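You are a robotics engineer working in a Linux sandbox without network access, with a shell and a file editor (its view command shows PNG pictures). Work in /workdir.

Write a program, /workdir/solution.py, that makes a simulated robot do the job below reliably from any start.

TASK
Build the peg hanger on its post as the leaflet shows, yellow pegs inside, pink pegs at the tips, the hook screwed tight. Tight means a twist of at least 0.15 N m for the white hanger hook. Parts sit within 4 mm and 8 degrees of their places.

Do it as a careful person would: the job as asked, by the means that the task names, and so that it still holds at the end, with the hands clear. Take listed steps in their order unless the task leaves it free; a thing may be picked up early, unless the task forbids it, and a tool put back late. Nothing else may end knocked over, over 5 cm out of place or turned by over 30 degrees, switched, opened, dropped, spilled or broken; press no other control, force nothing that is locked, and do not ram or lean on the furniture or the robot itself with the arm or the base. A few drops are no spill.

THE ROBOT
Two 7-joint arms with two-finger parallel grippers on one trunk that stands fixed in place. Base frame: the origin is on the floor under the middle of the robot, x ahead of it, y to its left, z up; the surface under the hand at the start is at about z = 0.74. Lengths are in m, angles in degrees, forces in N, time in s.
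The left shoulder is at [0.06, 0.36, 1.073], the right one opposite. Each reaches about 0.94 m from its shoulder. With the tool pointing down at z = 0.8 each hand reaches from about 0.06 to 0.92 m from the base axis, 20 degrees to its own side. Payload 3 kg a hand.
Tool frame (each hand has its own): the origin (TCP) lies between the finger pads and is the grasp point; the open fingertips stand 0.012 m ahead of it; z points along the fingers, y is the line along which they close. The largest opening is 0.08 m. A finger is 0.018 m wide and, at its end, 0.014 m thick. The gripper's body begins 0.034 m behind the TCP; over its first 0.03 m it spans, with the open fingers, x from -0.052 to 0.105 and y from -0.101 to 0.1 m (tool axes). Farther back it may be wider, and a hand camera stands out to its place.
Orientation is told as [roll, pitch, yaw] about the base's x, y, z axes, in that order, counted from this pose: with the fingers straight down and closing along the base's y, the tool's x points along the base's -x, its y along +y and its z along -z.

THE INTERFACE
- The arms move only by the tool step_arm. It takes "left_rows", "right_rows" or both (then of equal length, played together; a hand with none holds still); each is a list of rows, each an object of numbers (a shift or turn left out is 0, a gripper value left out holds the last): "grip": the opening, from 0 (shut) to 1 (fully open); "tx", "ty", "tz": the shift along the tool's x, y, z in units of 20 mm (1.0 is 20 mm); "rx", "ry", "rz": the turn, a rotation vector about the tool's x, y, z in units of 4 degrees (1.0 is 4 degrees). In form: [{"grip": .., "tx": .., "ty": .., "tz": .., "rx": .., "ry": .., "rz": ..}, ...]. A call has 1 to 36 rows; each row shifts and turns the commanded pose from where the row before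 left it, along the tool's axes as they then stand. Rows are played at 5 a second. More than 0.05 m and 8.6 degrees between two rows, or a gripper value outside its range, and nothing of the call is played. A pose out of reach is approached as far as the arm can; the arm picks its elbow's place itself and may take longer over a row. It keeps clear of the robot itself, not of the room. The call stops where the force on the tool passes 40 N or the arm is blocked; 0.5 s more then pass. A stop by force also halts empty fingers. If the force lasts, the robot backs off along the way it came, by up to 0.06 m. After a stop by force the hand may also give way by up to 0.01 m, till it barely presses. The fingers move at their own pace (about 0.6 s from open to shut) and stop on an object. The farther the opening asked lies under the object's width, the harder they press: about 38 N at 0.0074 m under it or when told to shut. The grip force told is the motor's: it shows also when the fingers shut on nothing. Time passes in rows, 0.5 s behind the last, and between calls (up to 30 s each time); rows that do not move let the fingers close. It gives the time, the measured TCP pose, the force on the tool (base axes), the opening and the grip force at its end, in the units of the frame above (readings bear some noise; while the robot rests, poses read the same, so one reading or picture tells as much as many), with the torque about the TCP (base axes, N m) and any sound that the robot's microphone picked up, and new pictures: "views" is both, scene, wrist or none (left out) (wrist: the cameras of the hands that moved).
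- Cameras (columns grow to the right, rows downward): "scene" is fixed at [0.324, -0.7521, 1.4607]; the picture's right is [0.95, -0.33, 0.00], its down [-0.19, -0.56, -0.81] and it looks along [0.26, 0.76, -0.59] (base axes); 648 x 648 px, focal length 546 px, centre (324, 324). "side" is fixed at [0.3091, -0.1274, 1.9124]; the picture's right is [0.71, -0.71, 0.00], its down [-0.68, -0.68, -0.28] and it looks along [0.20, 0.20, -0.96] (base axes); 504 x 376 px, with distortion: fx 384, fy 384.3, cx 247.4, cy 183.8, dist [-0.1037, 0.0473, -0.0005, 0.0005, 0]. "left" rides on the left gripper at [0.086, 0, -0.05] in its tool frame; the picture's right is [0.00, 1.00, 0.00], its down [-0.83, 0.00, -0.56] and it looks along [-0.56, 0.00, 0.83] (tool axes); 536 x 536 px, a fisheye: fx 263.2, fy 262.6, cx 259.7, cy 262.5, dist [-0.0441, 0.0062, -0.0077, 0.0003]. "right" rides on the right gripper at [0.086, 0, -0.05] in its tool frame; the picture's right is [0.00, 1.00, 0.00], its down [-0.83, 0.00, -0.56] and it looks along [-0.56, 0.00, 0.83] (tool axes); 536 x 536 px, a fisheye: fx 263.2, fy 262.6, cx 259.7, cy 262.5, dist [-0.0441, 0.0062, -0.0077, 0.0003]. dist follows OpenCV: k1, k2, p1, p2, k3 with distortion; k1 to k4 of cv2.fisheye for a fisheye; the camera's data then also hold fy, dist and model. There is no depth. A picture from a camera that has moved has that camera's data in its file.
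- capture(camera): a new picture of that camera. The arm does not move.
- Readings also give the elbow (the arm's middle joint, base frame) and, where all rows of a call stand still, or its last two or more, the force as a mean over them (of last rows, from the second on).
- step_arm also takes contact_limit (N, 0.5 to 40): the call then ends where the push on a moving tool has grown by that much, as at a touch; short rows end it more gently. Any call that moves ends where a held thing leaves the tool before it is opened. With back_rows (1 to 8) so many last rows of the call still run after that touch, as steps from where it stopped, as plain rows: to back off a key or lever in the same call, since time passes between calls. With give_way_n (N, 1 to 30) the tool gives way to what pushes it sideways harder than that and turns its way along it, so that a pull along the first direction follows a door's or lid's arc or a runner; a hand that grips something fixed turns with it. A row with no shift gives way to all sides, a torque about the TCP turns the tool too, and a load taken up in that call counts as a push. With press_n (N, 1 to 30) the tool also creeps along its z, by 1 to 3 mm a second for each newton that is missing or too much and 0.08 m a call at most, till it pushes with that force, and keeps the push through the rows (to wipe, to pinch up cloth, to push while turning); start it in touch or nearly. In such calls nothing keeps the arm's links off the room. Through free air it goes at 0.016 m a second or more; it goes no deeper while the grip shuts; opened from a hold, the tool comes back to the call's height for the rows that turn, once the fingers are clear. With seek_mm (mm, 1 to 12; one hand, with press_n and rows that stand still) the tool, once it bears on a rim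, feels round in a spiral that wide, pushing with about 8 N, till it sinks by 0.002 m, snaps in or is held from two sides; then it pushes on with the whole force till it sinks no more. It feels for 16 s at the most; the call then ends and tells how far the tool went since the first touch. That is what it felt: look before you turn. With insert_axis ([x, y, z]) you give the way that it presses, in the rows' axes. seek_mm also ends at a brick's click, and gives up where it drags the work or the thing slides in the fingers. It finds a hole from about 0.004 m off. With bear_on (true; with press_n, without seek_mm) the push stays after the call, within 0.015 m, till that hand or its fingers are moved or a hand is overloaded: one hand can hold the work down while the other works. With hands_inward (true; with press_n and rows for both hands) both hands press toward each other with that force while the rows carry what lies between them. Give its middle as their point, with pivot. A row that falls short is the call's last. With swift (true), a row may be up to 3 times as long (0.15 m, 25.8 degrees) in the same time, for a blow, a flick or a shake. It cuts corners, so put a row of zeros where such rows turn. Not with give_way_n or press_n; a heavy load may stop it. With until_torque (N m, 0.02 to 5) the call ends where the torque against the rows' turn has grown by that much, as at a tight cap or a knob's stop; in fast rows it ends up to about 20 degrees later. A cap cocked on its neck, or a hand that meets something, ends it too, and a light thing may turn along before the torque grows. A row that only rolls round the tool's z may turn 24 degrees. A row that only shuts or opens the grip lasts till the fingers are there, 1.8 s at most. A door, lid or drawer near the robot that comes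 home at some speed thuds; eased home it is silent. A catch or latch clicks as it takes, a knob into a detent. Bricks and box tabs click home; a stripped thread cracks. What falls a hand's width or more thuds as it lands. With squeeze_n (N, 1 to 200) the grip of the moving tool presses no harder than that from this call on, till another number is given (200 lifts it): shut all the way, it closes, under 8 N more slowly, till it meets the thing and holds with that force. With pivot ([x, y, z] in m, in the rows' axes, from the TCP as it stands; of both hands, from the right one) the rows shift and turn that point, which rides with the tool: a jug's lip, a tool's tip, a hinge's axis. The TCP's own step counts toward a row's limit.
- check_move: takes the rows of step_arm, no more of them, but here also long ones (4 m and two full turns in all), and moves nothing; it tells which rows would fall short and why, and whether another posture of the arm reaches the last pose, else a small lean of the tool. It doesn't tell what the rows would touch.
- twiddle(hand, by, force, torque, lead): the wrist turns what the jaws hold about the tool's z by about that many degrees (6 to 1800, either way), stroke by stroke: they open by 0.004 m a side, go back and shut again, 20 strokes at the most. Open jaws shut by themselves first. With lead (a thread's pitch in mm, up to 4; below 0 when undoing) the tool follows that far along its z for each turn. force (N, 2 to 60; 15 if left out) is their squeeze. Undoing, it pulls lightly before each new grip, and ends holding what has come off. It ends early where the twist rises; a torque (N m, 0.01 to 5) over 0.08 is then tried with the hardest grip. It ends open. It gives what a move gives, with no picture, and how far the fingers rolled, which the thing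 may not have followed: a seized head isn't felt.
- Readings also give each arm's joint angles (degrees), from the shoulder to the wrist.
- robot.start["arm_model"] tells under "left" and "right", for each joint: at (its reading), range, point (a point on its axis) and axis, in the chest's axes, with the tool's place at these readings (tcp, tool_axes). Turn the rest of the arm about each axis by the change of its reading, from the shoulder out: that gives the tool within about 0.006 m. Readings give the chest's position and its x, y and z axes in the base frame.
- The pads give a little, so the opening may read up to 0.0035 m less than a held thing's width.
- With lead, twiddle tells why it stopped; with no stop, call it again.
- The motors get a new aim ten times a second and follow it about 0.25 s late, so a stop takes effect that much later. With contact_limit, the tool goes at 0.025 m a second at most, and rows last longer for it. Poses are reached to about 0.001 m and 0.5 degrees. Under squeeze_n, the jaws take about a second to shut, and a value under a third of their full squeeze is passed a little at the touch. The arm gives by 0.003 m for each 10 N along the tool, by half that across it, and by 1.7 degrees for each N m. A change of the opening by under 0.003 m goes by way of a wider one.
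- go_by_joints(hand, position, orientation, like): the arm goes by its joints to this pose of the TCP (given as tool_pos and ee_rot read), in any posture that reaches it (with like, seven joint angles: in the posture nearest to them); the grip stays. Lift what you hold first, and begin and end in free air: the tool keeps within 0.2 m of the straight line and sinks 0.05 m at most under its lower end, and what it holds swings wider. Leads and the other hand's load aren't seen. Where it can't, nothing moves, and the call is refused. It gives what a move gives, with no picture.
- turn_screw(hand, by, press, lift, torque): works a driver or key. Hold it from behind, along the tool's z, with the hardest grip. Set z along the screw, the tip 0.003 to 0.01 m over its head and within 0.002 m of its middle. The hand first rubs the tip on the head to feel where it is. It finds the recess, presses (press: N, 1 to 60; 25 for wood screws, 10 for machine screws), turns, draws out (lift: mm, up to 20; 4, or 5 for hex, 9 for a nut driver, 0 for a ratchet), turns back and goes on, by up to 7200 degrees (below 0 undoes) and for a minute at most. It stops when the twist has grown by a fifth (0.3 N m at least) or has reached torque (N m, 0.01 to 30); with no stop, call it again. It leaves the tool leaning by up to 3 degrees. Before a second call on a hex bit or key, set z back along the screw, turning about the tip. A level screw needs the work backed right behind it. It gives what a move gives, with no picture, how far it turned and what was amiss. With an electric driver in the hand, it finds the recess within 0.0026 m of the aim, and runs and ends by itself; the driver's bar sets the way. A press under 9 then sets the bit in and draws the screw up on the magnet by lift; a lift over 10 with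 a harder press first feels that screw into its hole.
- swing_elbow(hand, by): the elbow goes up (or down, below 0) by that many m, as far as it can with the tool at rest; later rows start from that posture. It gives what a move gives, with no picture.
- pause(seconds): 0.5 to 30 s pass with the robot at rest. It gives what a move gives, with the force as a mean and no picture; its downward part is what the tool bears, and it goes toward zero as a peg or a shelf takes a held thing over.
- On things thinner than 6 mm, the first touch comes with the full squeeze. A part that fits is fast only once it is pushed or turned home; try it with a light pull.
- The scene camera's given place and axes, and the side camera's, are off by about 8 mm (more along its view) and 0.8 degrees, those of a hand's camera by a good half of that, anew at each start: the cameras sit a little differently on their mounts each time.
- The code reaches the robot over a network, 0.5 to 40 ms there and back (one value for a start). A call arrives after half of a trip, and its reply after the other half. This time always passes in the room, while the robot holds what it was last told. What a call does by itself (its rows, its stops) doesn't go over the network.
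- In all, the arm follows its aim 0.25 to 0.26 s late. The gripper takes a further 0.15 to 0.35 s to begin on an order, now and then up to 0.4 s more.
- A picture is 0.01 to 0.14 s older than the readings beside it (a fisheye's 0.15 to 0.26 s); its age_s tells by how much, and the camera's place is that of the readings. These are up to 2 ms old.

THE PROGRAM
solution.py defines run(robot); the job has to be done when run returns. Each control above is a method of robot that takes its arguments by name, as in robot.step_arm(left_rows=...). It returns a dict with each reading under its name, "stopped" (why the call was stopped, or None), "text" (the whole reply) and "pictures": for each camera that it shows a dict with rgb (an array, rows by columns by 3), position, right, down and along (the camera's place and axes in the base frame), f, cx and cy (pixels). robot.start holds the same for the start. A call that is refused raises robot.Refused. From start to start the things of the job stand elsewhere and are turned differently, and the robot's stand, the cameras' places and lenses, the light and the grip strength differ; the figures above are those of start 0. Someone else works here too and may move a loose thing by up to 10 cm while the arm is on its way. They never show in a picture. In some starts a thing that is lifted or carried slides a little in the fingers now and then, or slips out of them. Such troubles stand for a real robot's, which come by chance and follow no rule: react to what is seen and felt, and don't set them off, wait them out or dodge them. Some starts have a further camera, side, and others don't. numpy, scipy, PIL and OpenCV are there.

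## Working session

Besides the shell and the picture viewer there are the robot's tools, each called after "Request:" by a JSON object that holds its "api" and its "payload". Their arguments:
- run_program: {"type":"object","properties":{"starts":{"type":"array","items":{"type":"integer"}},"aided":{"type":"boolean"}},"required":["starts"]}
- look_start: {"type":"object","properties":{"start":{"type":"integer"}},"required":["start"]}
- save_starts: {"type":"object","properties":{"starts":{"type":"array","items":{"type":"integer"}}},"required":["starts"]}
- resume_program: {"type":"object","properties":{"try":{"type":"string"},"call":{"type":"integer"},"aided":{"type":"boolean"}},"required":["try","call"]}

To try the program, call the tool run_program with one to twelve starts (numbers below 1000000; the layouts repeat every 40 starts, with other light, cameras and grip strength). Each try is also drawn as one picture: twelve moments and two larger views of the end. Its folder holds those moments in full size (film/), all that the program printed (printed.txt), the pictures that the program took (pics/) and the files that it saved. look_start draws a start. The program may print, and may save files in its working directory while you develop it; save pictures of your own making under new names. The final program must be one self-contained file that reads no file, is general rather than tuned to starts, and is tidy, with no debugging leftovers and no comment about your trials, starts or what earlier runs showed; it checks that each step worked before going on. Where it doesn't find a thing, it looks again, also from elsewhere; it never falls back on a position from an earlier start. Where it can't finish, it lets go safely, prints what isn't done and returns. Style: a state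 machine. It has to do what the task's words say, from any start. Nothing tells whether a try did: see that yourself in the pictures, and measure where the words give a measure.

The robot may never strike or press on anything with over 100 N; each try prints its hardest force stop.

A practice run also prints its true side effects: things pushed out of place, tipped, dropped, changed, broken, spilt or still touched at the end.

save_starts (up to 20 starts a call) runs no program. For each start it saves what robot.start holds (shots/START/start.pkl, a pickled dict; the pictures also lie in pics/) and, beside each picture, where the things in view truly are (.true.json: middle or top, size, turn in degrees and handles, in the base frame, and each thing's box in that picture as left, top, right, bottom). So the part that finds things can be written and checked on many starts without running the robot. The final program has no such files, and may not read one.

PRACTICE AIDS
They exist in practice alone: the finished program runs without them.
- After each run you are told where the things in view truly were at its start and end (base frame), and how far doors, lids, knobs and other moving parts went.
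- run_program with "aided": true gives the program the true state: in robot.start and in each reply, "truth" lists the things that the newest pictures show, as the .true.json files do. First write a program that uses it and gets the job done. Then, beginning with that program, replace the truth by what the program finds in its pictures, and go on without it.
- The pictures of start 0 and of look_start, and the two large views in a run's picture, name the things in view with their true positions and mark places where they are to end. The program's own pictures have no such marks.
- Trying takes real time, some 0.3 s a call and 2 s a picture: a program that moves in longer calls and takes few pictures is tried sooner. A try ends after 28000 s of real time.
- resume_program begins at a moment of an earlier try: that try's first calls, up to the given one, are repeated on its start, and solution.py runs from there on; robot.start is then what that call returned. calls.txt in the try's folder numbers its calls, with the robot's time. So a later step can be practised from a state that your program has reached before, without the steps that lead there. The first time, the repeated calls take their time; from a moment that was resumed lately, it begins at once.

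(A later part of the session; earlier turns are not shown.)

Request:
{"api": "run_program", "payload": {"starts": [28,29,30,31,32,33,34,35,36,37,38,39]}}

```text
start 28: the program ran to its end; ended at 1056 s after 735 calls; force stops 0; side effects: none; picture: runs/038_start28/film.png
truly, at the start (base frame, m): white hanger hub middle [0.702, 0.008, 0.765], turned 107.0 degrees; blue hanger arm middle [0.471, 0.297, 0.75], turned 154.0 degrees; yellow hanger peg middle [0.426, -0.097, 0.778], turned -86.0 degrees; pink hanger peg middle [0.43, -0.147, 0.778], turned -86.0 degrees; blue hanger arm middle [0.538, 0.025, 0.75], turned 113.0 degrees; yellow hanger peg middle [0.479, -0.194, 0.778], turned -86.0 degrees; pink hanger peg middle [0.472, -0.094, 0.778], turned -86.0 degrees; blue hanger arm middle [0.658, 0.442, 0.75], turned -66.0 degrees; yellow hanger peg middle [0.433, -0.197, 0.778], turned -86.0 degrees; pink hanger peg middle [0.475, -0.144, 0.778], turned -86.0 degrees; blue hanger arm middle [0.756, 0.232, 0.75], turned 95.0 degrees; yellow hanger peg middle [0.521, -0.141, 0.778], turned -86.0 degrees; pink hanger peg middle [0.518, -0.091, 0.778], turned -86.0 degrees; blue hanger arm middle [0.552, 0.478, 0.75], turned -122.0 degrees; yellow hanger peg middle [0.525, -0.19, 0.778], turned -86.0 degrees; pink hanger peg middle [0.571, -0.187, 0.778], turned -86.0 degrees
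truly, at the end (base frame, m): white hanger hub middle [0.66, 0.15, 0.843], turned 90.0 degrees; blue hanger arm middle [0.58, 0.197, 0.846], turned 150.0 degrees; yellow hanger peg middle [0.742, 0.199, 0.822], turned -150.0 degrees; pink hanger peg middle [0.66, 0.007, 0.822], turned -90.0 degrees; blue hanger arm middle [0.659, 0.242, 0.846], turned 91.0 degrees; yellow hanger peg middle [0.577, 0.102, 0.822], turned 29.0 degrees; pink hanger peg middle [0.659, 0.294, 0.822], turned -91.0 degrees; blue hanger arm middle [0.66, 0.059, 0.846], turned -90.0 degrees; yellow hanger peg middle [0.576, 0.198, 0.822], turned -31.0 degrees; pink hanger peg middle [0.535, 0.078, 0.822], turned 29.0 degrees; blue hanger arm middle [0.58, 0.105, 0.846], turned -150.0 degrees; yellow hanger peg middle [0.66, 0.055, 0.822], turned -90.0 degrees; pink hanger peg middle [0.784, 0.078, 0.822], turned 149.0 degrees; blue hanger arm middle [0.739, 0.104, 0.846], turned -30.0 degrees; yellow hanger peg middle [0.659, 0.246, 0.822], turned -90.0 degrees; pink hanger peg middle [0.535, 0.223, 0.822], turned -31.0 degrees
The hanger is built.

start 29: the program ran to its end; ended at 801 s after 473 calls; force stops 1, the hardest at 40 N; side effects: none; picture: runs/038_start29/film.png
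truly, at the start (base frame, m): white hanger hub middle [0.839, -0.133, 0.765], turned 178.0 degrees; blue hanger arm middle [0.56, -0.034, 0.75], turned 94.0 degrees; yellow hanger peg middle [0.589, -0.155, 0.778], turned -91.0 degrees; pink hanger peg middle [0.588, -0.205, 0.778], turned -91.0 degrees; blue hanger arm middle [0.663, -0.005, 0.75], turned 152.0 degrees; yellow hanger peg middle [0.632, -0.256, 0.778], turned -91.0 degrees; pink hanger peg middle [0.635, -0.156, 0.778], turned -91.0 degrees; blue hanger arm middle [0.727, 0.21, 0.75], turned -109.0 degrees; yellow hanger peg middle [0.586, -0.255, 0.778], turned -91.0 degrees; pink hanger peg middle [0.634, -0.206, 0.778], turned -91.0 degrees; blue hanger arm middle [0.539, 0.173, 0.75], turned -152.0 degrees; yellow hanger peg middle [0.68, -0.207, 0.778], turned -91.0 degrees; pink hanger peg middle [0.681, -0.157, 0.778], turned -91.0 degrees; blue hanger arm middle [0.84, 0.193, 0.75], turned 60.0 degrees; yellow hanger peg middle [0.678, -0.257, 0.778], turned -91.0 degrees; pink hanger peg middle [0.724, -0.258, 0.778], turned -91.0 degrees
truly, at the end (base frame, m): white hanger hub middle [0.76, 0.05, 0.843], turned -150.0 degrees; blue hanger arm middle [0.681, 0.004, 0.844], turned -150.0 degrees; yellow hanger peg middle [0.589, -0.155, 0.778], turned -91.0 degrees; pink hanger peg middle [0.588, -0.205, 0.778], turned -91.0 degrees; blue hanger arm middle [0.76, -0.042, 0.844], turned -90.0 degrees; yellow hanger peg middle [0.632, -0.256, 0.778], turned -91.0 degrees; pink hanger peg middle [0.635, -0.156, 0.778], turned -91.0 degrees; blue hanger arm middle [0.761, 0.142, 0.844], turned 90.0 degrees; yellow hanger peg middle [0.586, -0.255, 0.778], turned -91.0 degrees; pink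 hanger peg middle [0.634, -0.206, 0.778], turned -91.0 degrees; blue hanger arm middle [0.681, 0.096, 0.844], turned 150.0 degrees; yellow hanger peg middle [0.68, -0.207, 0.778], turned -91.0 degrees; pink hanger peg middle [0.681, -0.157, 0.778], turned -91.0 degrees; blue hanger arm middle [0.84, 0.096, 0.844], turned 30.0 degrees; yellow hanger peg middle [0.678, -0.257, 0.778], turned -91.0 degrees; pink hanger peg middle [0.724, -0.258, 0.778], turned -91.0 degrees
Setback: the fingers touched something beside the hook.
Setback: the fingers touched something beside the hook.
Setback: the fingers touched something beside the hook.
Setback: the fingers touched something beside the hook.
Setback: the fingers touched something beside the hook.
Setback: the fingers missed the hook.
Setback: the fingers touched something beside the hook.
Setback: the fingers touched something beside the hook.
Setback: the fingers touched something beside the hook.
Setback: the fingers missed the hook.
Setback: the fingers missed the hook.
Setback: the fingers touched something beside the hook.
Setback: the fingers touched something beside the hook.
Not done: 1 x hook not placed, 6 x yellow peg not placed, 6 x pink peg not placed, hook not screwed tight

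start 30: the program ran to its end; ended at 529 s after 316 calls; force stops 0; side effects: none; picture: runs/038_start30/film.png
truly, at the start (base frame, m): white hanger hub middle [0.774, -0.026, 0.765], turned 93.0 degrees; blue hanger arm middle [0.691, 0.167, 0.75], turned -178.0 degrees; yellow hanger peg middle [0.601, -0.165, 0.778], turned -75.0 degrees; pink hanger peg middle [0.614, -0.214, 0.778], turned -75.0 degrees; blue hanger arm middle [0.613, 0.372, 0.75], turned 62.0 degrees; yellow hanger peg middle [0.672, -0.25, 0.778], turned -75.0 degrees; pink hanger peg middle [0.645, -0.153, 0.778], turned -75.0 degrees; blue hanger arm middle [0.637, 0.084, 0.75], turned -35.0 degrees; yellow hanger peg middle [0.627, -0.262, 0.778], turned -75.0 degrees; pink hanger peg middle [0.659, -0.202, 0.778], turned -75.0 degrees; blue hanger arm middle [0.77, 0.361, 0.75], turned -25.0 degrees; yellow hanger peg middle [0.703, -0.189, 0.778], turned -75.0 degrees; pink hanger peg middle [0.69, -0.141, 0.778], turned -75.0 degrees; blue hanger arm middle [0.777, 0.26, 0.75], turned -177.0 degrees; yellow hanger peg middle [0.716, -0.238, 0.778], turned -75.0 degrees; pink hanger peg middle [0.761, -0.226, 0.778], turned -75.0 degrees
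truly, at the end (base frame, m): white hanger hub middle [0.81, 0.1, 0.843], turned 92.0 degrees; blue hanger arm middle [0.732, 0.051, 0.844], turned -148.0 degrees; yellow hanger peg middle [0.601, -0.165, 0.778], turned -75.0 degrees; pink hanger peg middle [0.614, -0.214, 0.778], turned -75.0 degrees; blue hanger arm middle [0.888, 0.149, 0.844], turned 32.0 degrees; yellow hanger peg middle [0.672, -0.25, 0.778], turned -75.0 degrees; pink hanger peg middle [0.645, -0.153, 0.778], turned -75.0 degrees; blue hanger arm middle [0.729, 0.143, 0.844], turned 152.0 degrees; yellow hanger peg middle [0.627, -0.262, 0.778], turned -75.0 degrees; pink hanger peg middle [0.659, -0.202, 0.778], turned -75.0 degrees; blue hanger arm middle [0.814, 0.008, 0.844], turned -88.0 degrees; yellow hanger peg middle [0.703, -0.189, 0.778], turned -75.0 degrees; pink hanger peg middle [0.69, -0.141, 0.778], turned -75.0 degrees; blue hanger arm middle [0.807, 0.192, 0.844], turned 92.0 degrees; yellow hanger peg middle [0.716, -0.238, 0.778], turned -75.0 degrees; pink hanger peg middle [0.761, -0.226, 0.778], turned -75.0 degrees
Setback: the hook is not where it was.
Setback: no free way for the left hand.
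Setback: no free way for the left hand.
Setback: no free way for the left hand.
Setback: no free way for the left hand.
Setback: no free way for the left hand.
Setback: no free way for the left hand.
Setback: no free way for the left hand.
Setback: no free way for the left hand.
Setback: no free way for the left hand.
Setback: no free way for the left hand.
Setback: no free way for the left hand.
Setback: no free way for the left hand.
Setback: no free way for the left hand.
Not done: 6 x yellow peg not placed, 6 x pink peg not placed, hook not screwed tight

start 31: the program ran to its end; ended at 1124 s after 748 calls; force stops 0; side effects: none; picture: runs/038_start31/film.png
truly, at the start (base frame, m): white hanger hub middle [0.789, -0.161, 0.765], turned -89.0 degrees; blue hanger arm middle [0.47, 0.311, 0.75], turned 61.0 degrees; yellow hanger peg middle [0.505, -0.143, 0.778], turned -91.0 degrees; pink hanger peg middle [0.504, -0.193, 0.778], turned -91.0 degrees; blue hanger arm middle [0.71, 0.236, 0.75], turned 145.0 degrees; yellow hanger peg middle [0.549, -0.243, 0.778], turned -91.0 degrees; pink hanger peg middle [0.551, -0.143, 0.778], turned -91.0 degrees; blue hanger arm middle [0.506, 0.086, 0.75], turned -48.0 degrees; yellow hanger peg middle [0.503, -0.242, 0.778], turned -91.0 degrees; pink hanger peg middle [0.55, -0.193, 0.778], turned -91.0 degrees; blue hanger arm middle [0.713, -0.066, 0.75], turned -168.0 degrees; yellow hanger peg middle [0.596, -0.194, 0.778], turned -91.0 degrees; pink hanger peg middle [0.597, -0.144, 0.778], turned -91.0 degrees; blue hanger arm middle [0.635, 0.371, 0.75], turned 170.0 degrees; yellow hanger peg middle [0.595, -0.244, 0.778], turned -91.0 degrees; pink hanger peg middle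 [0.641, -0.245, 0.778], turned -91.0 degrees
truly, at the end (base frame, m): white hanger hub middle [0.66, 0.05, 0.843], turned -90.0 degrees; blue hanger arm middle [0.66, -0.041, 0.846], turned -90.0 degrees; yellow hanger peg middle [0.743, 0.002, 0.822], turned 151.0 degrees; pink hanger peg middle [0.66, 0.195, 0.822], turned -90.0 degrees; blue hanger arm middle [0.739, 0.004, 0.846], turned -30.0 degrees; yellow hanger peg middle [0.577, 0.098, 0.822], turned 150.0 degrees; pink hanger peg middle [0.784, 0.123, 0.822], turned -150.0 degrees; blue hanger arm middle [0.581, 0.004, 0.846], turned -149.0 degrees; yellow hanger peg middle [0.743, 0.098, 0.822], turned -149.0 degrees; pink hanger peg middle [0.537, -0.023, 0.822], turned 31.0 degrees; blue hanger arm middle [0.66, 0.142, 0.846], turned 90.0 degrees; yellow hanger peg middle [0.66, 0.146, 0.822], turned -90.0 degrees; pink hanger peg middle [0.784, -0.022, 0.822], turned -28.0 degrees; blue hanger arm middle [0.581, 0.096, 0.846], turned 150.0 degrees; yellow hanger peg middle [0.578, 0.002, 0.822], turned -150.0 degrees; pink hanger peg middle [0.66, -0.093, 0.822], turned -89.0 degrees
The hanger is built.

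start 32: the program ran to its end; ended at 1166 s after 812 calls; force stops 0; side effects: none; picture: runs/038_start32/film.png
truly, at the start (base frame, m): white hanger hub middle [0.765, -0.026, 0.765], turned -66.0 degrees; blue hanger arm middle [0.542, 0.398, 0.75], turned 146.0 degrees; yellow hanger peg middle [0.454, -0.007, 0.778], turned -87.0 degrees; pink hanger peg middle [0.456, -0.057, 0.778], turned -87.0 degrees; blue hanger arm middle [0.444, 0.184, 0.75], turned -63.0 degrees; yellow hanger peg middle [0.505, -0.105, 0.778], turned -87.0 degrees; pink hanger peg middle [0.499, -0.005, 0.778], turned -87.0 degrees; blue hanger arm middle [0.641, 0.504, 0.75], turned -18.0 degrees; yellow hanger peg middle [0.459, -0.107, 0.778], turned -87.0 degrees; pink hanger peg middle [0.502, -0.055, 0.778], turned -87.0 degrees; blue hanger arm middle [0.427, 0.302, 0.75], turned -154.0 degrees; yellow hanger peg middle [0.548, -0.052, 0.778], turned -87.0 degrees; pink hanger peg middle [0.545, -0.002, 0.778], turned -87.0 degrees; blue hanger arm middle [0.561, 0.25, 0.75], turned 42.0 degrees; yellow hanger peg middle [0.551, -0.102, 0.778], turned -87.0 degrees; pink hanger peg middle [0.597, -0.1, 0.778], turned -87.0 degrees
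truly, at the end (base frame, m): white hanger hub middle [0.66, 0.15, 0.843], turned -30.0 degrees; blue hanger arm middle [0.58, 0.104, 0.846], turned -150.0 degrees; yellow hanger peg middle [0.66, 0.054, 0.822], turned -90.0 degrees; pink hanger peg middle [0.66, 0.006, 0.822], turned -90.0 degrees; blue hanger arm middle [0.739, 0.195, 0.846], turned 30.0 degrees; yellow hanger peg middle [0.743, 0.197, 0.822], turned -148.0 degrees; pink hanger peg middle [0.66, 0.294, 0.822], turned -90.0 degrees; blue hanger arm middle [0.74, 0.104, 0.846], turned -29.0 degrees; yellow hanger peg middle [0.576, 0.101, 0.822], turned 30.0 degrees; pink hanger peg middle [0.536, 0.222, 0.822], turned -30.0 degrees; blue hanger arm middle [0.581, 0.196, 0.846], turned 150.0 degrees; yellow hanger peg middle [0.743, 0.102, 0.822], turned 153.0 degrees; pink hanger peg middle [0.785, 0.079, 0.822], turned 151.0 degrees; blue hanger arm middle [0.66, 0.242, 0.846], turned 90.0 degrees; yellow hanger peg middle [0.66, 0.246, 0.822], turned -89.0 degrees; pink hanger peg middle [0.535, 0.078, 0.822], turned 32.0 degrees
Setback: the yellow peg is not in its seat.
Setback: the pink peg is not where it was.
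The hanger is built.

start 33: the program ran to its end; ended at 1198 s after 753 calls; force stops 0; side effects: none; picture: runs/038_start33/film.png
truly, at the start (base frame, m): white hanger hub middle [0.823, -0.118, 0.765], turned -74.0 degrees; blue hanger arm middle [0.582, 0.386, 0.75], turned -52.0 degrees; yellow hanger peg middle [0.537, -0.109, 0.778], turned -104.0 degrees; pink hanger peg middle [0.525, -0.158, 0.778], turned -104.0 degrees; blue hanger arm middle [0.45, 0.068, 0.75], turned -154.0 degrees; yellow hanger peg middle [0.557, -0.217, 0.778], turned -104.0 degrees; pink hanger peg middle [0.581, -0.12, 0.778], turned -104.0 degrees; blue hanger arm middle [0.572, 0.087, 0.75], turned -91.0 degrees; yellow hanger peg middle [0.513, -0.206, 0.778], turned -104.0 degrees; pink hanger peg middle [0.569, -0.169, 0.778], turned -104.0 degrees; blue hanger arm middle [0.716, 0.416, 0.75], turned 18.0 degrees; yellow hanger peg middle [0.614, -0.18, 0.778], turned -104.0 degrees; pink hanger peg middle [0.626, -0.131, 0.778], turned -104.0 degrees; blue hanger arm middle [0.504, 0.21, 0.75], turned 167.0 degrees; yellow hanger peg middle [0.602, -0.228, 0.778], turned -104.0 degrees; pink hanger peg middle [0.647, -0.239, 0.778], turned -104.0 degrees
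truly, at the end (base frame, m): white hanger hub middle [0.71, 0.1, 0.843], turned -30.0 degrees; blue hanger arm middle [0.71, 0.008, 0.846], turned -90.0 degrees; yellow hanger peg middle [0.794, 0.053, 0.822], turned 151.0 degrees; pink hanger peg middle [0.836, 0.171, 0.822], turned -150.0 degrees; blue hanger arm middle [0.63, 0.144, 0.846], turned 152.0 degrees; yellow hanger peg middle [0.627, 0.051, 0.822], turned 30.0 degrees; pink hanger peg middle [0.836, 0.029, 0.822], turned 151.0 degrees; blue hanger arm middle [0.631, 0.054, 0.846], turned -150.0 degrees; yellow hanger peg middle [0.794, 0.147, 0.822], turned -150.0 degrees; pink hanger peg middle [0.586, 0.027, 0.822], turned 31.0 degrees; blue hanger arm middle [0.79, 0.055, 0.846], turned -29.0 degrees; yellow hanger peg middle [0.71, 0.196, 0.822], turned -91.0 degrees; pink hanger peg middle [0.711, -0.044, 0.822], turned -90.0 degrees; blue hanger arm middle [0.79, 0.145, 0.846], turned 30.0 degrees; yellow hanger peg middle [0.627, 0.146, 0.822], turned 152.0 degrees; pink hanger peg middle [0.584, 0.169, 0.822], turned 152.0 degrees
Setback: the arm is not where it was.
The hanger is built.

start 34: the program ran to its end; ended at 1077 s after 731 calls; force stops 0; side effects: none; picture: runs/038_start34/film.png
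truly, at the start (base frame, m): white hanger hub middle [0.684, -0.098, 0.765], turned -95.0 degrees; blue hanger arm middle [0.489, -0.002, 0.75], turned -128.0 degrees; yellow hanger peg middle [0.48, -0.218, 0.778], turned -83.0 degrees; pink hanger peg middle [0.486, -0.268, 0.778], turned -83.0 degrees; blue hanger arm middle [0.76, 0.108, 0.75], turned 108.0 degrees; yellow hanger peg middle [0.538, -0.312, 0.778], turned -83.0 degrees; pink hanger peg middle [0.525, -0.212, 0.778], turned -83.0 degrees; blue hanger arm middle [0.677, 0.217, 0.75], turned -2.0 degrees; yellow hanger peg middle [0.492, -0.317, 0.778], turned -83.0 degrees; pink hanger peg middle [0.532, -0.262, 0.778], turned -83.0 degrees; blue hanger arm middle [0.488, 0.153, 0.75], turned 55.0 degrees; yellow hanger peg middle [0.577, -0.256, 0.778], turned -83.0 degrees; pink hanger peg middle [0.571, -0.207, 0.778], turned -83.0 degrees; blue hanger arm middle [0.651, 0.385, 0.75], turned 51.0 degrees; yellow hanger peg middle [0.584, -0.306, 0.778], turned -83.0 degrees; pink hanger peg middle [0.629, -0.3, 0.778], turned -83.0 degrees
truly, at the end (base frame, m): white hanger hub middle [0.66, 0.05, 0.843], turned -90.0 degrees; blue hanger arm middle [0.661, -0.041, 0.846], turned -90.0 degrees; yellow hanger peg middle [0.743, 0.003, 0.822], turned 150.0 degrees; pink hanger peg middle [0.659, 0.194, 0.822], turned -90.0 degrees; blue hanger arm middle [0.739, 0.096, 0.846], turned 30.0 degrees; yellow hanger peg middle [0.578, 0.002, 0.822], turned -150.0 degrees; pink hanger peg middle [0.784, 0.122, 0.822], turned -150.0 degrees; blue hanger arm middle [0.66, 0.142, 0.846], turned 91.0 degrees; yellow hanger peg middle [0.66, 0.146, 0.822], turned -91.0 degrees; pink hanger peg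 middle [0.536, 0.121, 0.822], turned -30.0 degrees; blue hanger arm middle [0.581, 0.096, 0.846], turned 150.0 degrees; yellow hanger peg middle [0.661, -0.045, 0.822], turned -89.0 degrees; pink hanger peg middle [0.785, -0.021, 0.822], turned -29.0 degrees; blue hanger arm middle [0.581, 0.004, 0.846], turned -149.0 degrees; yellow hanger peg middle [0.577, 0.098, 0.822], turned 150.0 degrees; pink hanger peg middle [0.537, -0.023, 0.822], turned -149.0 degrees
Setback: the arm is not where it was.
Setback: the yellow peg is not in its seat.
The hanger is built.

start 35: the program ran to its end; ended at 1016 s after 725 calls; force stops 0; side effects: none; picture: runs/038_start35/film.png
truly, at the start (base frame, m): white hanger hub middle [0.783, 0.011, 0.765], turned -142.0 degrees; blue hanger arm middle [0.519, 0.228, 0.75], turned 160.0 degrees; yellow hanger peg middle [0.469, -0.051, 0.778], turned -71.0 degrees; pink hanger peg middle [0.485, -0.098, 0.778], turned -71.0 degrees; blue hanger arm middle [0.579, 0.421, 0.75], turned -96.0 degrees; yellow hanger peg middle [0.544, -0.131, 0.778], turned -71.0 degrees; pink hanger peg middle [0.512, -0.036, 0.778], turned -71.0 degrees; blue hanger arm middle [0.518, 0.108, 0.75], turned -91.0 degrees; yellow hanger peg middle [0.501, -0.145, 0.778], turned -71.0 degrees; pink hanger peg middle [0.528, -0.083, 0.778], turned -71.0 degrees; blue hanger arm middle [0.708, 0.248, 0.75], turned 142.0 degrees; yellow hanger peg middle [0.572, -0.069, 0.778], turned -71.0 degrees; pink hanger peg middle [0.556, -0.021, 0.778], turned -71.0 degrees; blue hanger arm middle [0.68, 0.547, 0.75], turned -140.0 degrees; yellow hanger peg middle [0.588, -0.116, 0.778], turned -71.0 degrees; pink hanger peg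 middle [0.631, -0.101, 0.778], turned -71.0 degrees
truly, at the end (base frame, m): white hanger hub middle [0.71, 0.15, 0.843], turned 90.0 degrees; blue hanger arm middle [0.789, 0.196, 0.846], turned 30.0 degrees; yellow hanger peg middle [0.793, 0.198, 0.822], turned -149.0 degrees; pink hanger peg middle [0.585, 0.078, 0.822], turned 31.0 degrees; blue hanger arm middle [0.63, 0.196, 0.846], turned 150.0 degrees; yellow hanger peg middle [0.627, 0.199, 0.822], turned -30.0 degrees; pink hanger peg middle [0.71, 0.007, 0.822], turned -90.0 degrees; blue hanger arm middle [0.71, 0.059, 0.846], turned -90.0 degrees; yellow hanger peg middle [0.627, 0.103, 0.822], turned 30.0 degrees; pink hanger peg middle [0.585, 0.222, 0.822], turned -30.0 degrees; blue hanger arm middle [0.709, 0.242, 0.846], turned 91.0 degrees; yellow hanger peg middle [0.71, 0.055, 0.822], turned -88.0 degrees; pink hanger peg middle [0.834, 0.223, 0.822], turned -150.0 degrees; blue hanger arm middle [0.631, 0.104, 0.846], turned -150.0 degrees; yellow hanger peg middle [0.709, 0.246, 0.822], turned -89.0 degrees; pink hanger peg middle [0.709, 0.294, 0.822], turned -90.0 degrees
The hanger is built.

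start 36: the program ran to its end; ended at 1136 s after 776 calls; force stops 0; side effects: none; picture: runs/038_start36/film.png
truly, at the start (base frame, m): white hanger hub middle [0.773, -0.02, 0.765], turned 8.0 degrees; blue hanger arm middle [0.527, 0.429, 0.75], turned -94.0 degrees; yellow hanger peg middle [0.551, -0.13, 0.778], turned -108.0 degrees; pink hanger peg middle [0.535, -0.178, 0.778], turned -108.0 degrees; blue hanger arm middle [0.712, 0.221, 0.75], turned 149.0 degrees; yellow hanger peg middle [0.563, -0.24, 0.778], turned -108.0 degrees; pink hanger peg middle [0.594, -0.145, 0.778], turned -108.0 degrees; blue hanger arm middle [0.672, 0.371, 0.75], turned 19.0 degrees; yellow hanger peg middle [0.519, -0.226, 0.778], turned -108.0 degrees; pink hanger peg middle [0.579, -0.192, 0.778], turned -108.0 degrees; blue hanger arm middle [0.574, 0.264, 0.75], turned 140.0 degrees; yellow hanger peg middle [0.622, -0.207, 0.778], turned -108.0 degrees; pink hanger peg middle [0.638, -0.159, 0.778], turned -108.0 degrees; blue hanger arm middle [0.589, 0.105, 0.75], turned -122.0 degrees; yellow hanger peg middle [0.607, -0.254, 0.778], turned -108.0 degrees; pink hanger peg middle [0.651, -0.269, 0.778], turned -108.0 degrees
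truly, at the end (base frame, m): white hanger hub middle [0.71, 0.1, 0.843], turned 30.0 degrees; blue hanger arm middle [0.789, 0.054, 0.846], turned -30.0 degrees; yellow hanger peg middle [0.792, 0.052, 0.822], turned 149.0 degrees; pink hanger peg middle [0.834, 0.027, 0.822], turned 149.0 degrees; blue hanger arm middle [0.631, 0.055, 0.846], turned -150.0 degrees; yellow hanger peg middle [0.711, 0.197, 0.822], turned -90.0 degrees; pink hanger peg middle [0.835, 0.172, 0.822], turned -150.0 degrees; blue hanger arm middle [0.71, 0.192, 0.846], turned 90.0 degrees; yellow hanger peg middle [0.793, 0.148, 0.822], turned -150.0 degrees; pink hanger peg middle [0.709, -0.044, 0.822], turned -91.0 degrees; blue hanger arm middle [0.789, 0.146, 0.846], turned 30.0 degrees; yellow hanger peg middle [0.628, 0.148, 0.822], turned 151.0 degrees; pink hanger peg middle [0.71, 0.244, 0.822], turned -90.0 degrees; blue hanger arm middle [0.631, 0.146, 0.846], turned 150.0 degrees; yellow hanger peg middle [0.627, 0.053, 0.822], turned -149.0 degrees; pink hanger peg middle [0.586, 0.173, 0.822], turned 151.0 degrees
Setback: the arm is not where it was.
Setback: the arm slipped out.
Setback: the arm slipped out.
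Setback: the right hand did not arrive (None).
Setback: the right hand did not arrive (None).
Setback: the right hand did not arrive (None).
The hanger is built.

start 37: the program ran to its end; ended at 1132 s after 745 calls; force stops 0; side effects: none; picture: runs/038_start37/film.png
truly, at the start (base frame, m): white hanger hub middle [0.689, -0.131, 0.765], turned -43.0 degrees; blue hanger arm middle [0.56, 0.336, 0.75], turned 24.0 degrees; yellow hanger peg middle [0.434, -0.097, 0.778], turned -106.0 degrees; pink hanger peg middle [0.42, -0.145, 0.778], turned -106.0 degrees; blue hanger arm middle [0.719, 0.397, 0.75], turned 123.0 degrees; yellow hanger peg middle [0.45, -0.206, 0.778], turned -106.0 degrees; pink hanger peg middle [0.478, -0.11, 0.778], turned -106.0 degrees; blue hanger arm middle [0.382, 0.351, 0.75], turned -125.0 degrees; yellow hanger peg middle [0.406, -0.193, 0.778], turned -106.0 degrees; pink hanger peg middle [0.464, -0.158, 0.778], turned -106.0 degrees; blue hanger arm middle [0.784, 0.205, 0.75], turned -77.0 degrees; yellow hanger peg middle [0.508, -0.171, 0.778], turned -106.0 degrees; pink hanger peg middle [0.522, -0.123, 0.778], turned -106.0 degrees; blue hanger arm middle [0.502, 0.15, 0.75], turned -89.0 degrees; yellow hanger peg middle [0.494, -0.219, 0.778], turned -106.0 degrees; pink hanger peg middle [0.538, -0.232, 0.778], turned -106.0 degrees
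truly, at the end (base frame, m): white hanger hub middle [0.66, 0.05, 0.843], turned -30.0 degrees; blue hanger arm middle [0.66, 0.141, 0.846], turned 90.0 degrees; yellow hanger peg middle [0.743, 0.099, 0.822], turned -149.0 degrees; pink hanger peg middle [0.66, 0.193, 0.822], turned -90.0 degrees; blue hanger arm middle [0.74, 0.005, 0.846], turned -29.0 degrees; yellow hanger peg middle [0.577, 0.098, 0.822], turned -31.0 degrees; pink hanger peg middle [0.784, 0.123, 0.822], turned -150.0 degrees; blue hanger arm middle [0.66, -0.041, 0.846], turned -90.0 degrees; yellow hanger peg middle [0.66, 0.145, 0.822], turned -91.0 degrees; pink hanger peg middle [0.536, 0.121, 0.822], turned -30.0 degrees; blue hanger arm middle [0.739, 0.097, 0.846], turned 31.0 degrees; yellow hanger peg middle [0.659, -0.046, 0.822], turned -90.0 degrees; pink hanger peg middle [0.786, -0.02, 0.822], turned 151.0 degrees; blue hanger arm middle [0.581, 0.004, 0.846], turned -150.0 degrees; yellow hanger peg middle [0.577, 0.002, 0.822], turned 30.0 degrees; pink hanger peg middle [0.659, -0.094, 0.822], turned -92.0 degrees
The hanger is built.

start 38: the program ran to its end; ended at 882 s after 571 calls; force stops 0; side effects: none; picture: runs/038_start38/film.png
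truly, at the start (base frame, m): white hanger hub middle [0.69, -0.093, 0.765], turned -91.0 degrees; blue hanger arm middle [0.483, 0.257, 0.75], turned 82.0 degrees; yellow hanger peg middle [0.648, -0.228, 0.778], turned -81.0 degrees; pink hanger peg middle [0.655, -0.277, 0.778], turned -81.0 degrees; blue hanger arm middle [0.592, 0.32, 0.75], turned -41.0 degrees; yellow hanger peg middle [0.708, -0.32, 0.778], turned -81.0 degrees; pink hanger peg middle [0.693, -0.221, 0.778], turned -81.0 degrees; blue hanger arm middle [0.878, 0.355, 0.75], turned 75.0 degrees; yellow hanger peg middle [0.663, -0.327, 0.778], turned -81.0 degrees; pink hanger peg middle [0.701, -0.271, 0.778], turned -81.0 degrees; blue hanger arm middle [0.727, 0.25, 0.75], turned -31.0 degrees; yellow hanger peg middle [0.746, -0.264, 0.778], turned -81.0 degrees; pink hanger peg middle [0.739, -0.214, 0.778], turned -81.0 degrees; blue hanger arm middle [0.854, 0.09, 0.75], turned -68.0 degrees; yellow hanger peg middle [0.754, -0.313, 0.778], turned -81.0 degrees; pink hanger peg middle [0.799, -0.306, 0.778], turned -81.0 degrees
truly, at the end (base frame, m): white hanger hub middle [0.76, 0.05, 0.843], turned -88.0 degrees; blue hanger arm middle [0.841, 0.007, 0.846], turned -27.0 degrees; yellow hanger peg middle [0.757, 0.145, 0.822], turned -89.0 degrees; pink hanger peg middle [0.655, -0.277, 0.778], turned -81.0 degrees; blue hanger arm middle [0.683, 0.001, 0.846], turned -148.0 degrees; yellow hanger peg middle [0.707, -0.32, 0.778], turned -81.0 degrees; pink hanger peg middle [0.693, -0.221, 0.778], turned -82.0 degrees; blue hanger arm middle [0.838, 0.099, 0.846], turned 33.0 degrees; yellow hanger peg middle [0.662, -0.327, 0.778], turned -82.0 degrees; pink hanger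 peg middle [0.7, -0.271, 0.778], turned -81.0 degrees; blue hanger arm middle [0.764, -0.042, 0.846], turned -87.0 degrees; yellow hanger peg middle [0.676, 0.095, 0.822], turned 152.0 degrees; pink hanger peg middle [0.738, -0.215, 0.778], turned -82.0 degrees; blue hanger arm middle [0.679, 0.093, 0.846], turned 152.0 degrees; yellow hanger peg middle [0.679, -0.001, 0.822], turned -148.0 degrees; pink hanger peg middle [0.798, -0.307, 0.778], turned -81.0 degrees
Setback: the arm is not where it was.
There is no way to bring the next yellow peg.
Not done: 2 x yellow peg not placed, 6 x pink peg not placed

start 39: the program ran to its end; ended at 1306 s after 875 calls; force stops 0; side effects: none; picture: runs/038_start39/film.png
truly, at the start (base frame, m): white hanger hub middle [0.926, -0.21, 0.765], turned 163.0 degrees; blue hanger arm middle [0.661, 0.185, 0.75], turned -126.0 degrees; yellow hanger peg middle [0.594, -0.175, 0.778], turned -92.0 degrees; pink hanger peg middle [0.592, -0.225, 0.778], turned -92.0 degrees; blue hanger arm middle [0.545, 0.057, 0.75], turned -69.0 degrees; yellow hanger peg middle [0.636, -0.277, 0.778], turned -92.0 degrees; pink hanger peg middle [0.64, -0.177, 0.778], turned -92.0 degrees; blue hanger arm middle [0.704, -0.095, 0.75], turned -20.0 degrees; yellow hanger peg middle [0.59, -0.275, 0.778], turned -92.0 degrees; pink hanger peg middle [0.638, -0.227, 0.778], turned -92.0 degrees; blue hanger arm middle [0.473, 0.307, 0.75], turned 109.0 degrees; yellow hanger peg middle [0.684, -0.229, 0.778], turned -92.0 degrees; pink hanger peg middle [0.686, -0.179, 0.778], turned -92.0 degrees; blue hanger arm middle [0.74, 0.438, 0.75], turned 4.0 degrees; yellow hanger peg middle [0.682, -0.279, 0.778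], turned -92.0 degrees; pink hanger peg middle [0.728, -0.28, 0.778], turned -92.0 degrees
truly, at the end (base frame, m): white hanger hub middle [0.71, 0.05, 0.843], turned -150.0 degrees; blue hanger arm middle [0.79, 0.096, 0.846], turned 30.0 degrees; yellow hanger peg middle [0.793, 0.002, 0.822], turned 153.0 degrees; pink hanger peg middle [0.709, 0.194, 0.822], turned -89.0 degrees; blue hanger arm middle [0.631, 0.095, 0.846], turned 150.0 degrees; yellow hanger peg middle [0.71, -0.047, 0.822], turned -89.0 degrees; pink hanger peg middle [0.835, 0.122, 0.822], turned -148.0 degrees; blue hanger arm middle [0.631, 0.003, 0.846], turned -149.0 degrees; yellow hanger peg middle [0.709, 0.145, 0.822], turned -88.0 degrees; pink hanger peg middle [0.586, -0.023, 0.822], turned -149.0 degrees; blue hanger arm middle [0.71, 0.141, 0.846], turned 91.0 degrees; yellow hanger peg middle [0.628, 0.097, 0.822], turned 150.0 degrees; pink hanger peg middle [0.586, 0.121, 0.822], turned -28.0 degrees; blue hanger arm middle [0.71, -0.042, 0.846], turned -89.0 degrees; yellow hanger peg middle [0.627, 0.001, 0.822], turned -150.0 degrees; pink hanger peg middle [0.711, -0.094, 0.822], turned -88.0 degrees
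Setback: the left hand did not arrive (stopped in row 2 (left hand): the arm was blocked; the commanded pose is now the measured one).
Setback: the arm is not where it was.
Setback: the arm slipped out.
Setback: the yellow peg is not where it was.
The hanger is built.
```

View /workdir/runs/038_start29/film.png

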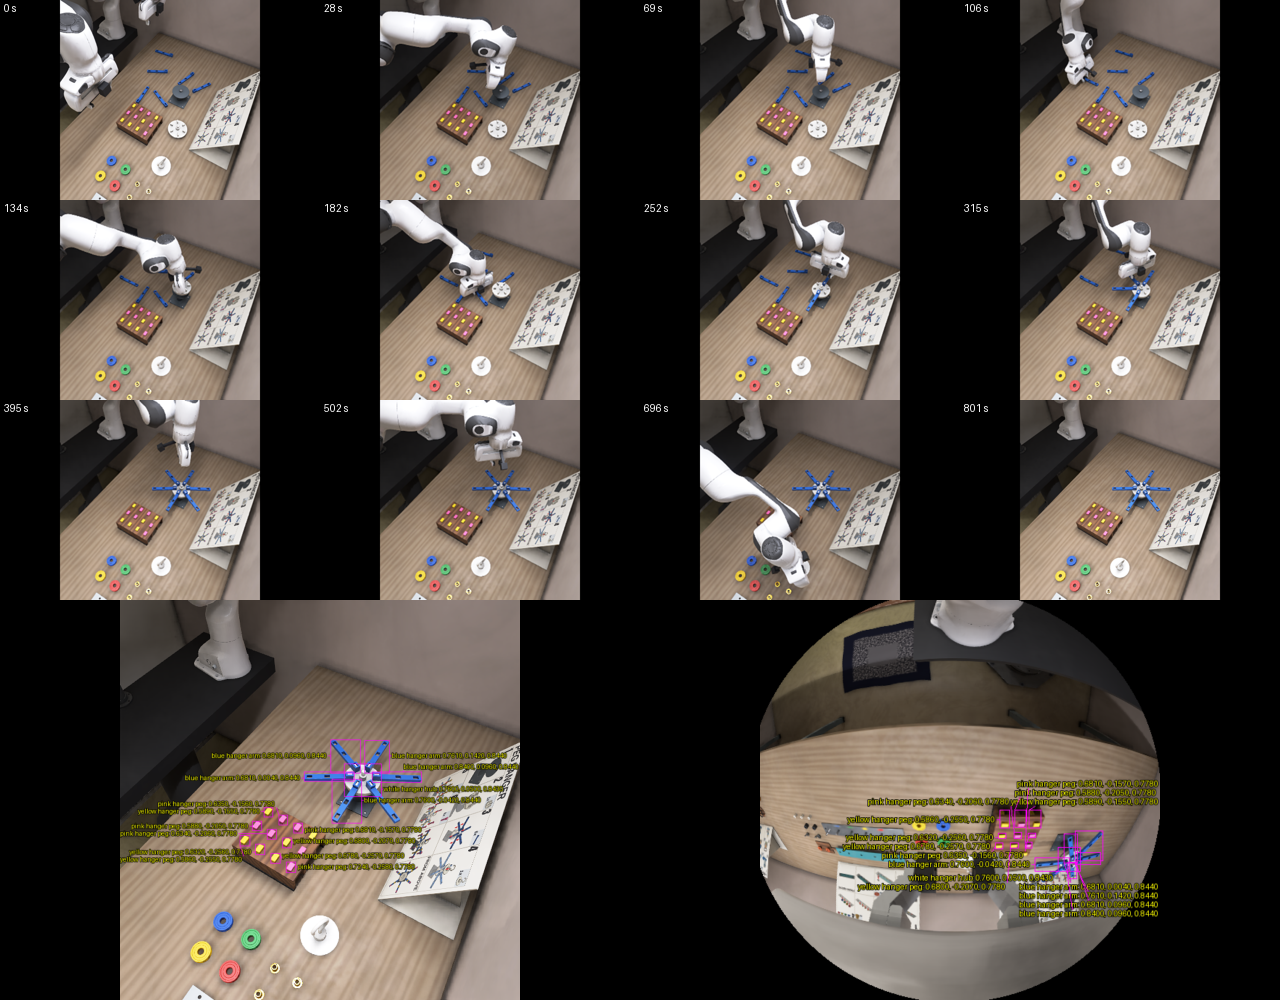

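```bash
cd /workdir; ls runs/038_start29 runs/038_start29/pics | head -12; ls runs/038_start29/pics | tail -6; cat $(ls runs/038_start29/pics/*.json | tail -1); echo; sed -n '60,120p' dev/sim.py | cut -c1-200; cat dev/harness.py | cut -c1-200 | head -70
```

```text
runs/038_start29:
calls.txt
film
film.png
pics
printed.txt
solution.py

runs/038_start29/pics:
000_left.json
000_left.png
000_right.json
504_right.json
504_right.png
508_right.json
508_right.png
516_right.json
516_right.png
{"position": [0.7753, -0.2758, 0.891], "right": [0.6406, 0.7679, 0.001], "down": [0.4486, -0.3752, 0.8111], "along": [0.6233, -0.5192, -0.5848], "f": 263.2, "cx": 259.7, "cy": 262.5, "fy": 262.6, "dist": [-0.0441, 0.0062, -0.0077, 0.0003], "model": "fisheye", "age_s": 0.233}
                    for T in (d.tool,shift(*d.step)@d.tool,raised(shift(*d.step)@d.tool,HOVER)): h.play(h.line(h.aim,T))
                d.part.pose=shift(*d.step*.85)@d.part.pose;continue
        if not m: out.append('STUCK '+sh.name+str([(p.middle*1000).round() for p in b.loose(sh)][:3]));break
        h=m.hand;tool=m.part.pose@m.grasp.tool;final=m.seat in b.seats[m.part.shape];dr=min(m.grasp.drop,m.seat.depth);note=''
        def go(h,T,op,tag):
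            try: h.travel(b.space(h.load),T,op);r=''
            except Setback as e:
                r='!'+tag+str(e)[:6];pickle.dump((h.aim,T,op,h.side,h.hold,h.load and h.load.shape.name,[(p.shape.name,p.pose) for p in b.things(h.load)],b.walls),open(f'/tmp/fail{k}.pkl','wb'));h.pla
            return r
        def put(T): h.play(h.line(h.aim,T))
        for o in hands:
            if o is not h and o.active and routes: note+=go(o,PARKS[o.side],.03,'p')
            o.active=o is h
        if routes:
            note+=go(h,backed(tool,m.part.pose,.045),m.grasp.width+SPARE_OPENING,'a');put(tool)
            put(raised(tool,(m.part.seat.depth if m.part.seat else 0)+.015));h.load,h.hold=m.part,inverse(m.grasp.tool)
            note+=go(h,raised(m.goal@m.grasp.tool,m.seat.depth+.022),m.grasp.width,'c');h.load=None;put(raised(m.goal@m.grasp.tool,dr));put(raised(m.goal@m.grasp.tool,.045+dr))
        m.part.pose=m.goal@shift(z=-.0095*(sh is HOOK and final));b.put(m.part,m.seat if m.seat.parent else None)
        tilt=round(lean_of(m.grasp.tool@DOWN))
        out.append(('' if final else 'RELAY:')+h.side[0].upper()+m.part.shape.name[0]+(f'/{tilt}' if tilt else '')+('w' if m.grasp.width>.02 or m.grasp.width<.007 else '')+(f'({m.cost:.0f})' if m.cost
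    print(k,' '.join(out),f'{time.time()-t:.0f}s','\n    ',hands[0].rig.robot.report(b.walls[1]),flush=True)
if __name__=='__main__':
    for k in map(int,sys.argv[1:]): sim(k)


# ================= DEV HARNESS =================
import pickle, time as _time, os as _os, traceback as _tb
_LOG = []
_N = {"calls": 0, "views": 0}
_RIG = [None]
def say(T): return f'{(spot(T)*1000).round(1)} {Rotation.from_matrix(T[:3,:3]).as_euler("ZYX",degrees=True).round(1)}'
def log(*a):
    t = _RIG[0].readings["time_s"] if _RIG[0] else 0
    with open("log.txt", "a") as f: print(f"[{t:6.1f} c{_N['calls']} v{_N['views']}]", *a, file=f)
_call = Rig.call
def _call2(self, control, **k):
    _RIG[0] = self
    r = _call(self, control, **k); _N["calls"] += 1
    if r: log("  STOPPED", str(r)[:200])
    for l in self.readings["text"].split("\n"):
        if "sound" in l.lower() or "heard" in l.lower(): log("  SOUND", l[:200])
    return r
Rig.call = _call2
_vinit = View.__init__
def _vinit2(self, picture, hand):
    _vinit(self, picture, hand); _N["views"] += 1; _N["calls"] += 1; self.number = _N["views"]
    d = {k: v for k, v in picture.items() if k != "rgb"}
    d.update(png=cv2.imencode(".png", picture["rgb"])[1], tool=hand.pose, width=hand.width, side=hand.side, mount=hand.mount, wood=hand.wood)
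    pickle.dump(d, open(f"view_{_N['views']:03d}.pkl", "wb"))
View.__init__ = _vinit2

import io as _io, base64 as _b64, zlib as _zlib
def _shapes(): return {s.name: s for s in (POST, HUB, ARM, HOOK, RACK, LEAFLET, *PEGS.values())}
_CLASSES = lambda: {k: v for k, v in globals().items() if isinstance(v, type) and v.__module__ == Job.__module__}
class _P(pickle.Pickler):
    def persistent_id(self, o):
        if isinstance(o, Shape) and _shapes().get(o.name) is o: return ("shape", o.name)
        if isinstance(o, Rig): return ("rig", "")
        if isinstance(o, View): return ("view", "")
        if o is EYE: return ("eye", "")
        if isinstance(o, type) and _CLASSES().get(o.__name__) is o: return ("class", o.__name__)
def checkpoint(job, state):
    log("STATE", state.__name__, _time.strftime("%H:%M:%S"))
    f = _io.BytesIO(); _P(f).dump((job, state.__name__)); open(f"state_{_N['calls']:04d}_{state.__name__}.pkl", "wb").write(f.getvalue())
def restore(robot, data, calls):
    rig = Rig(robot); _RIG[0] = rig; _N["calls"] = calls
    class U(pickle.Unpickler):
        def persistent_load(self, p): return {"shape": _shapes().get(p[1]), "rig": rig, "view": None, "eye": EYE, "class": _CLASSES().get(p[1])}[p[0]]
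    job, name = U(_io.BytesIO(_zlib.decompress(_b64.b64decode(data)))).load()
    job.views = []
    for o, d in ((job, dict(places=[], towed=False, uncalibrated=[], setbacks=0, progress=0)), (job.bench, dict(ghosts=[], aloft=None)), (job.planner, dict(shunned=[], both_hands=job.hands))):
        for k, v in d.items(): o.__dict__.setdefault(k, v)
    return job, name
```

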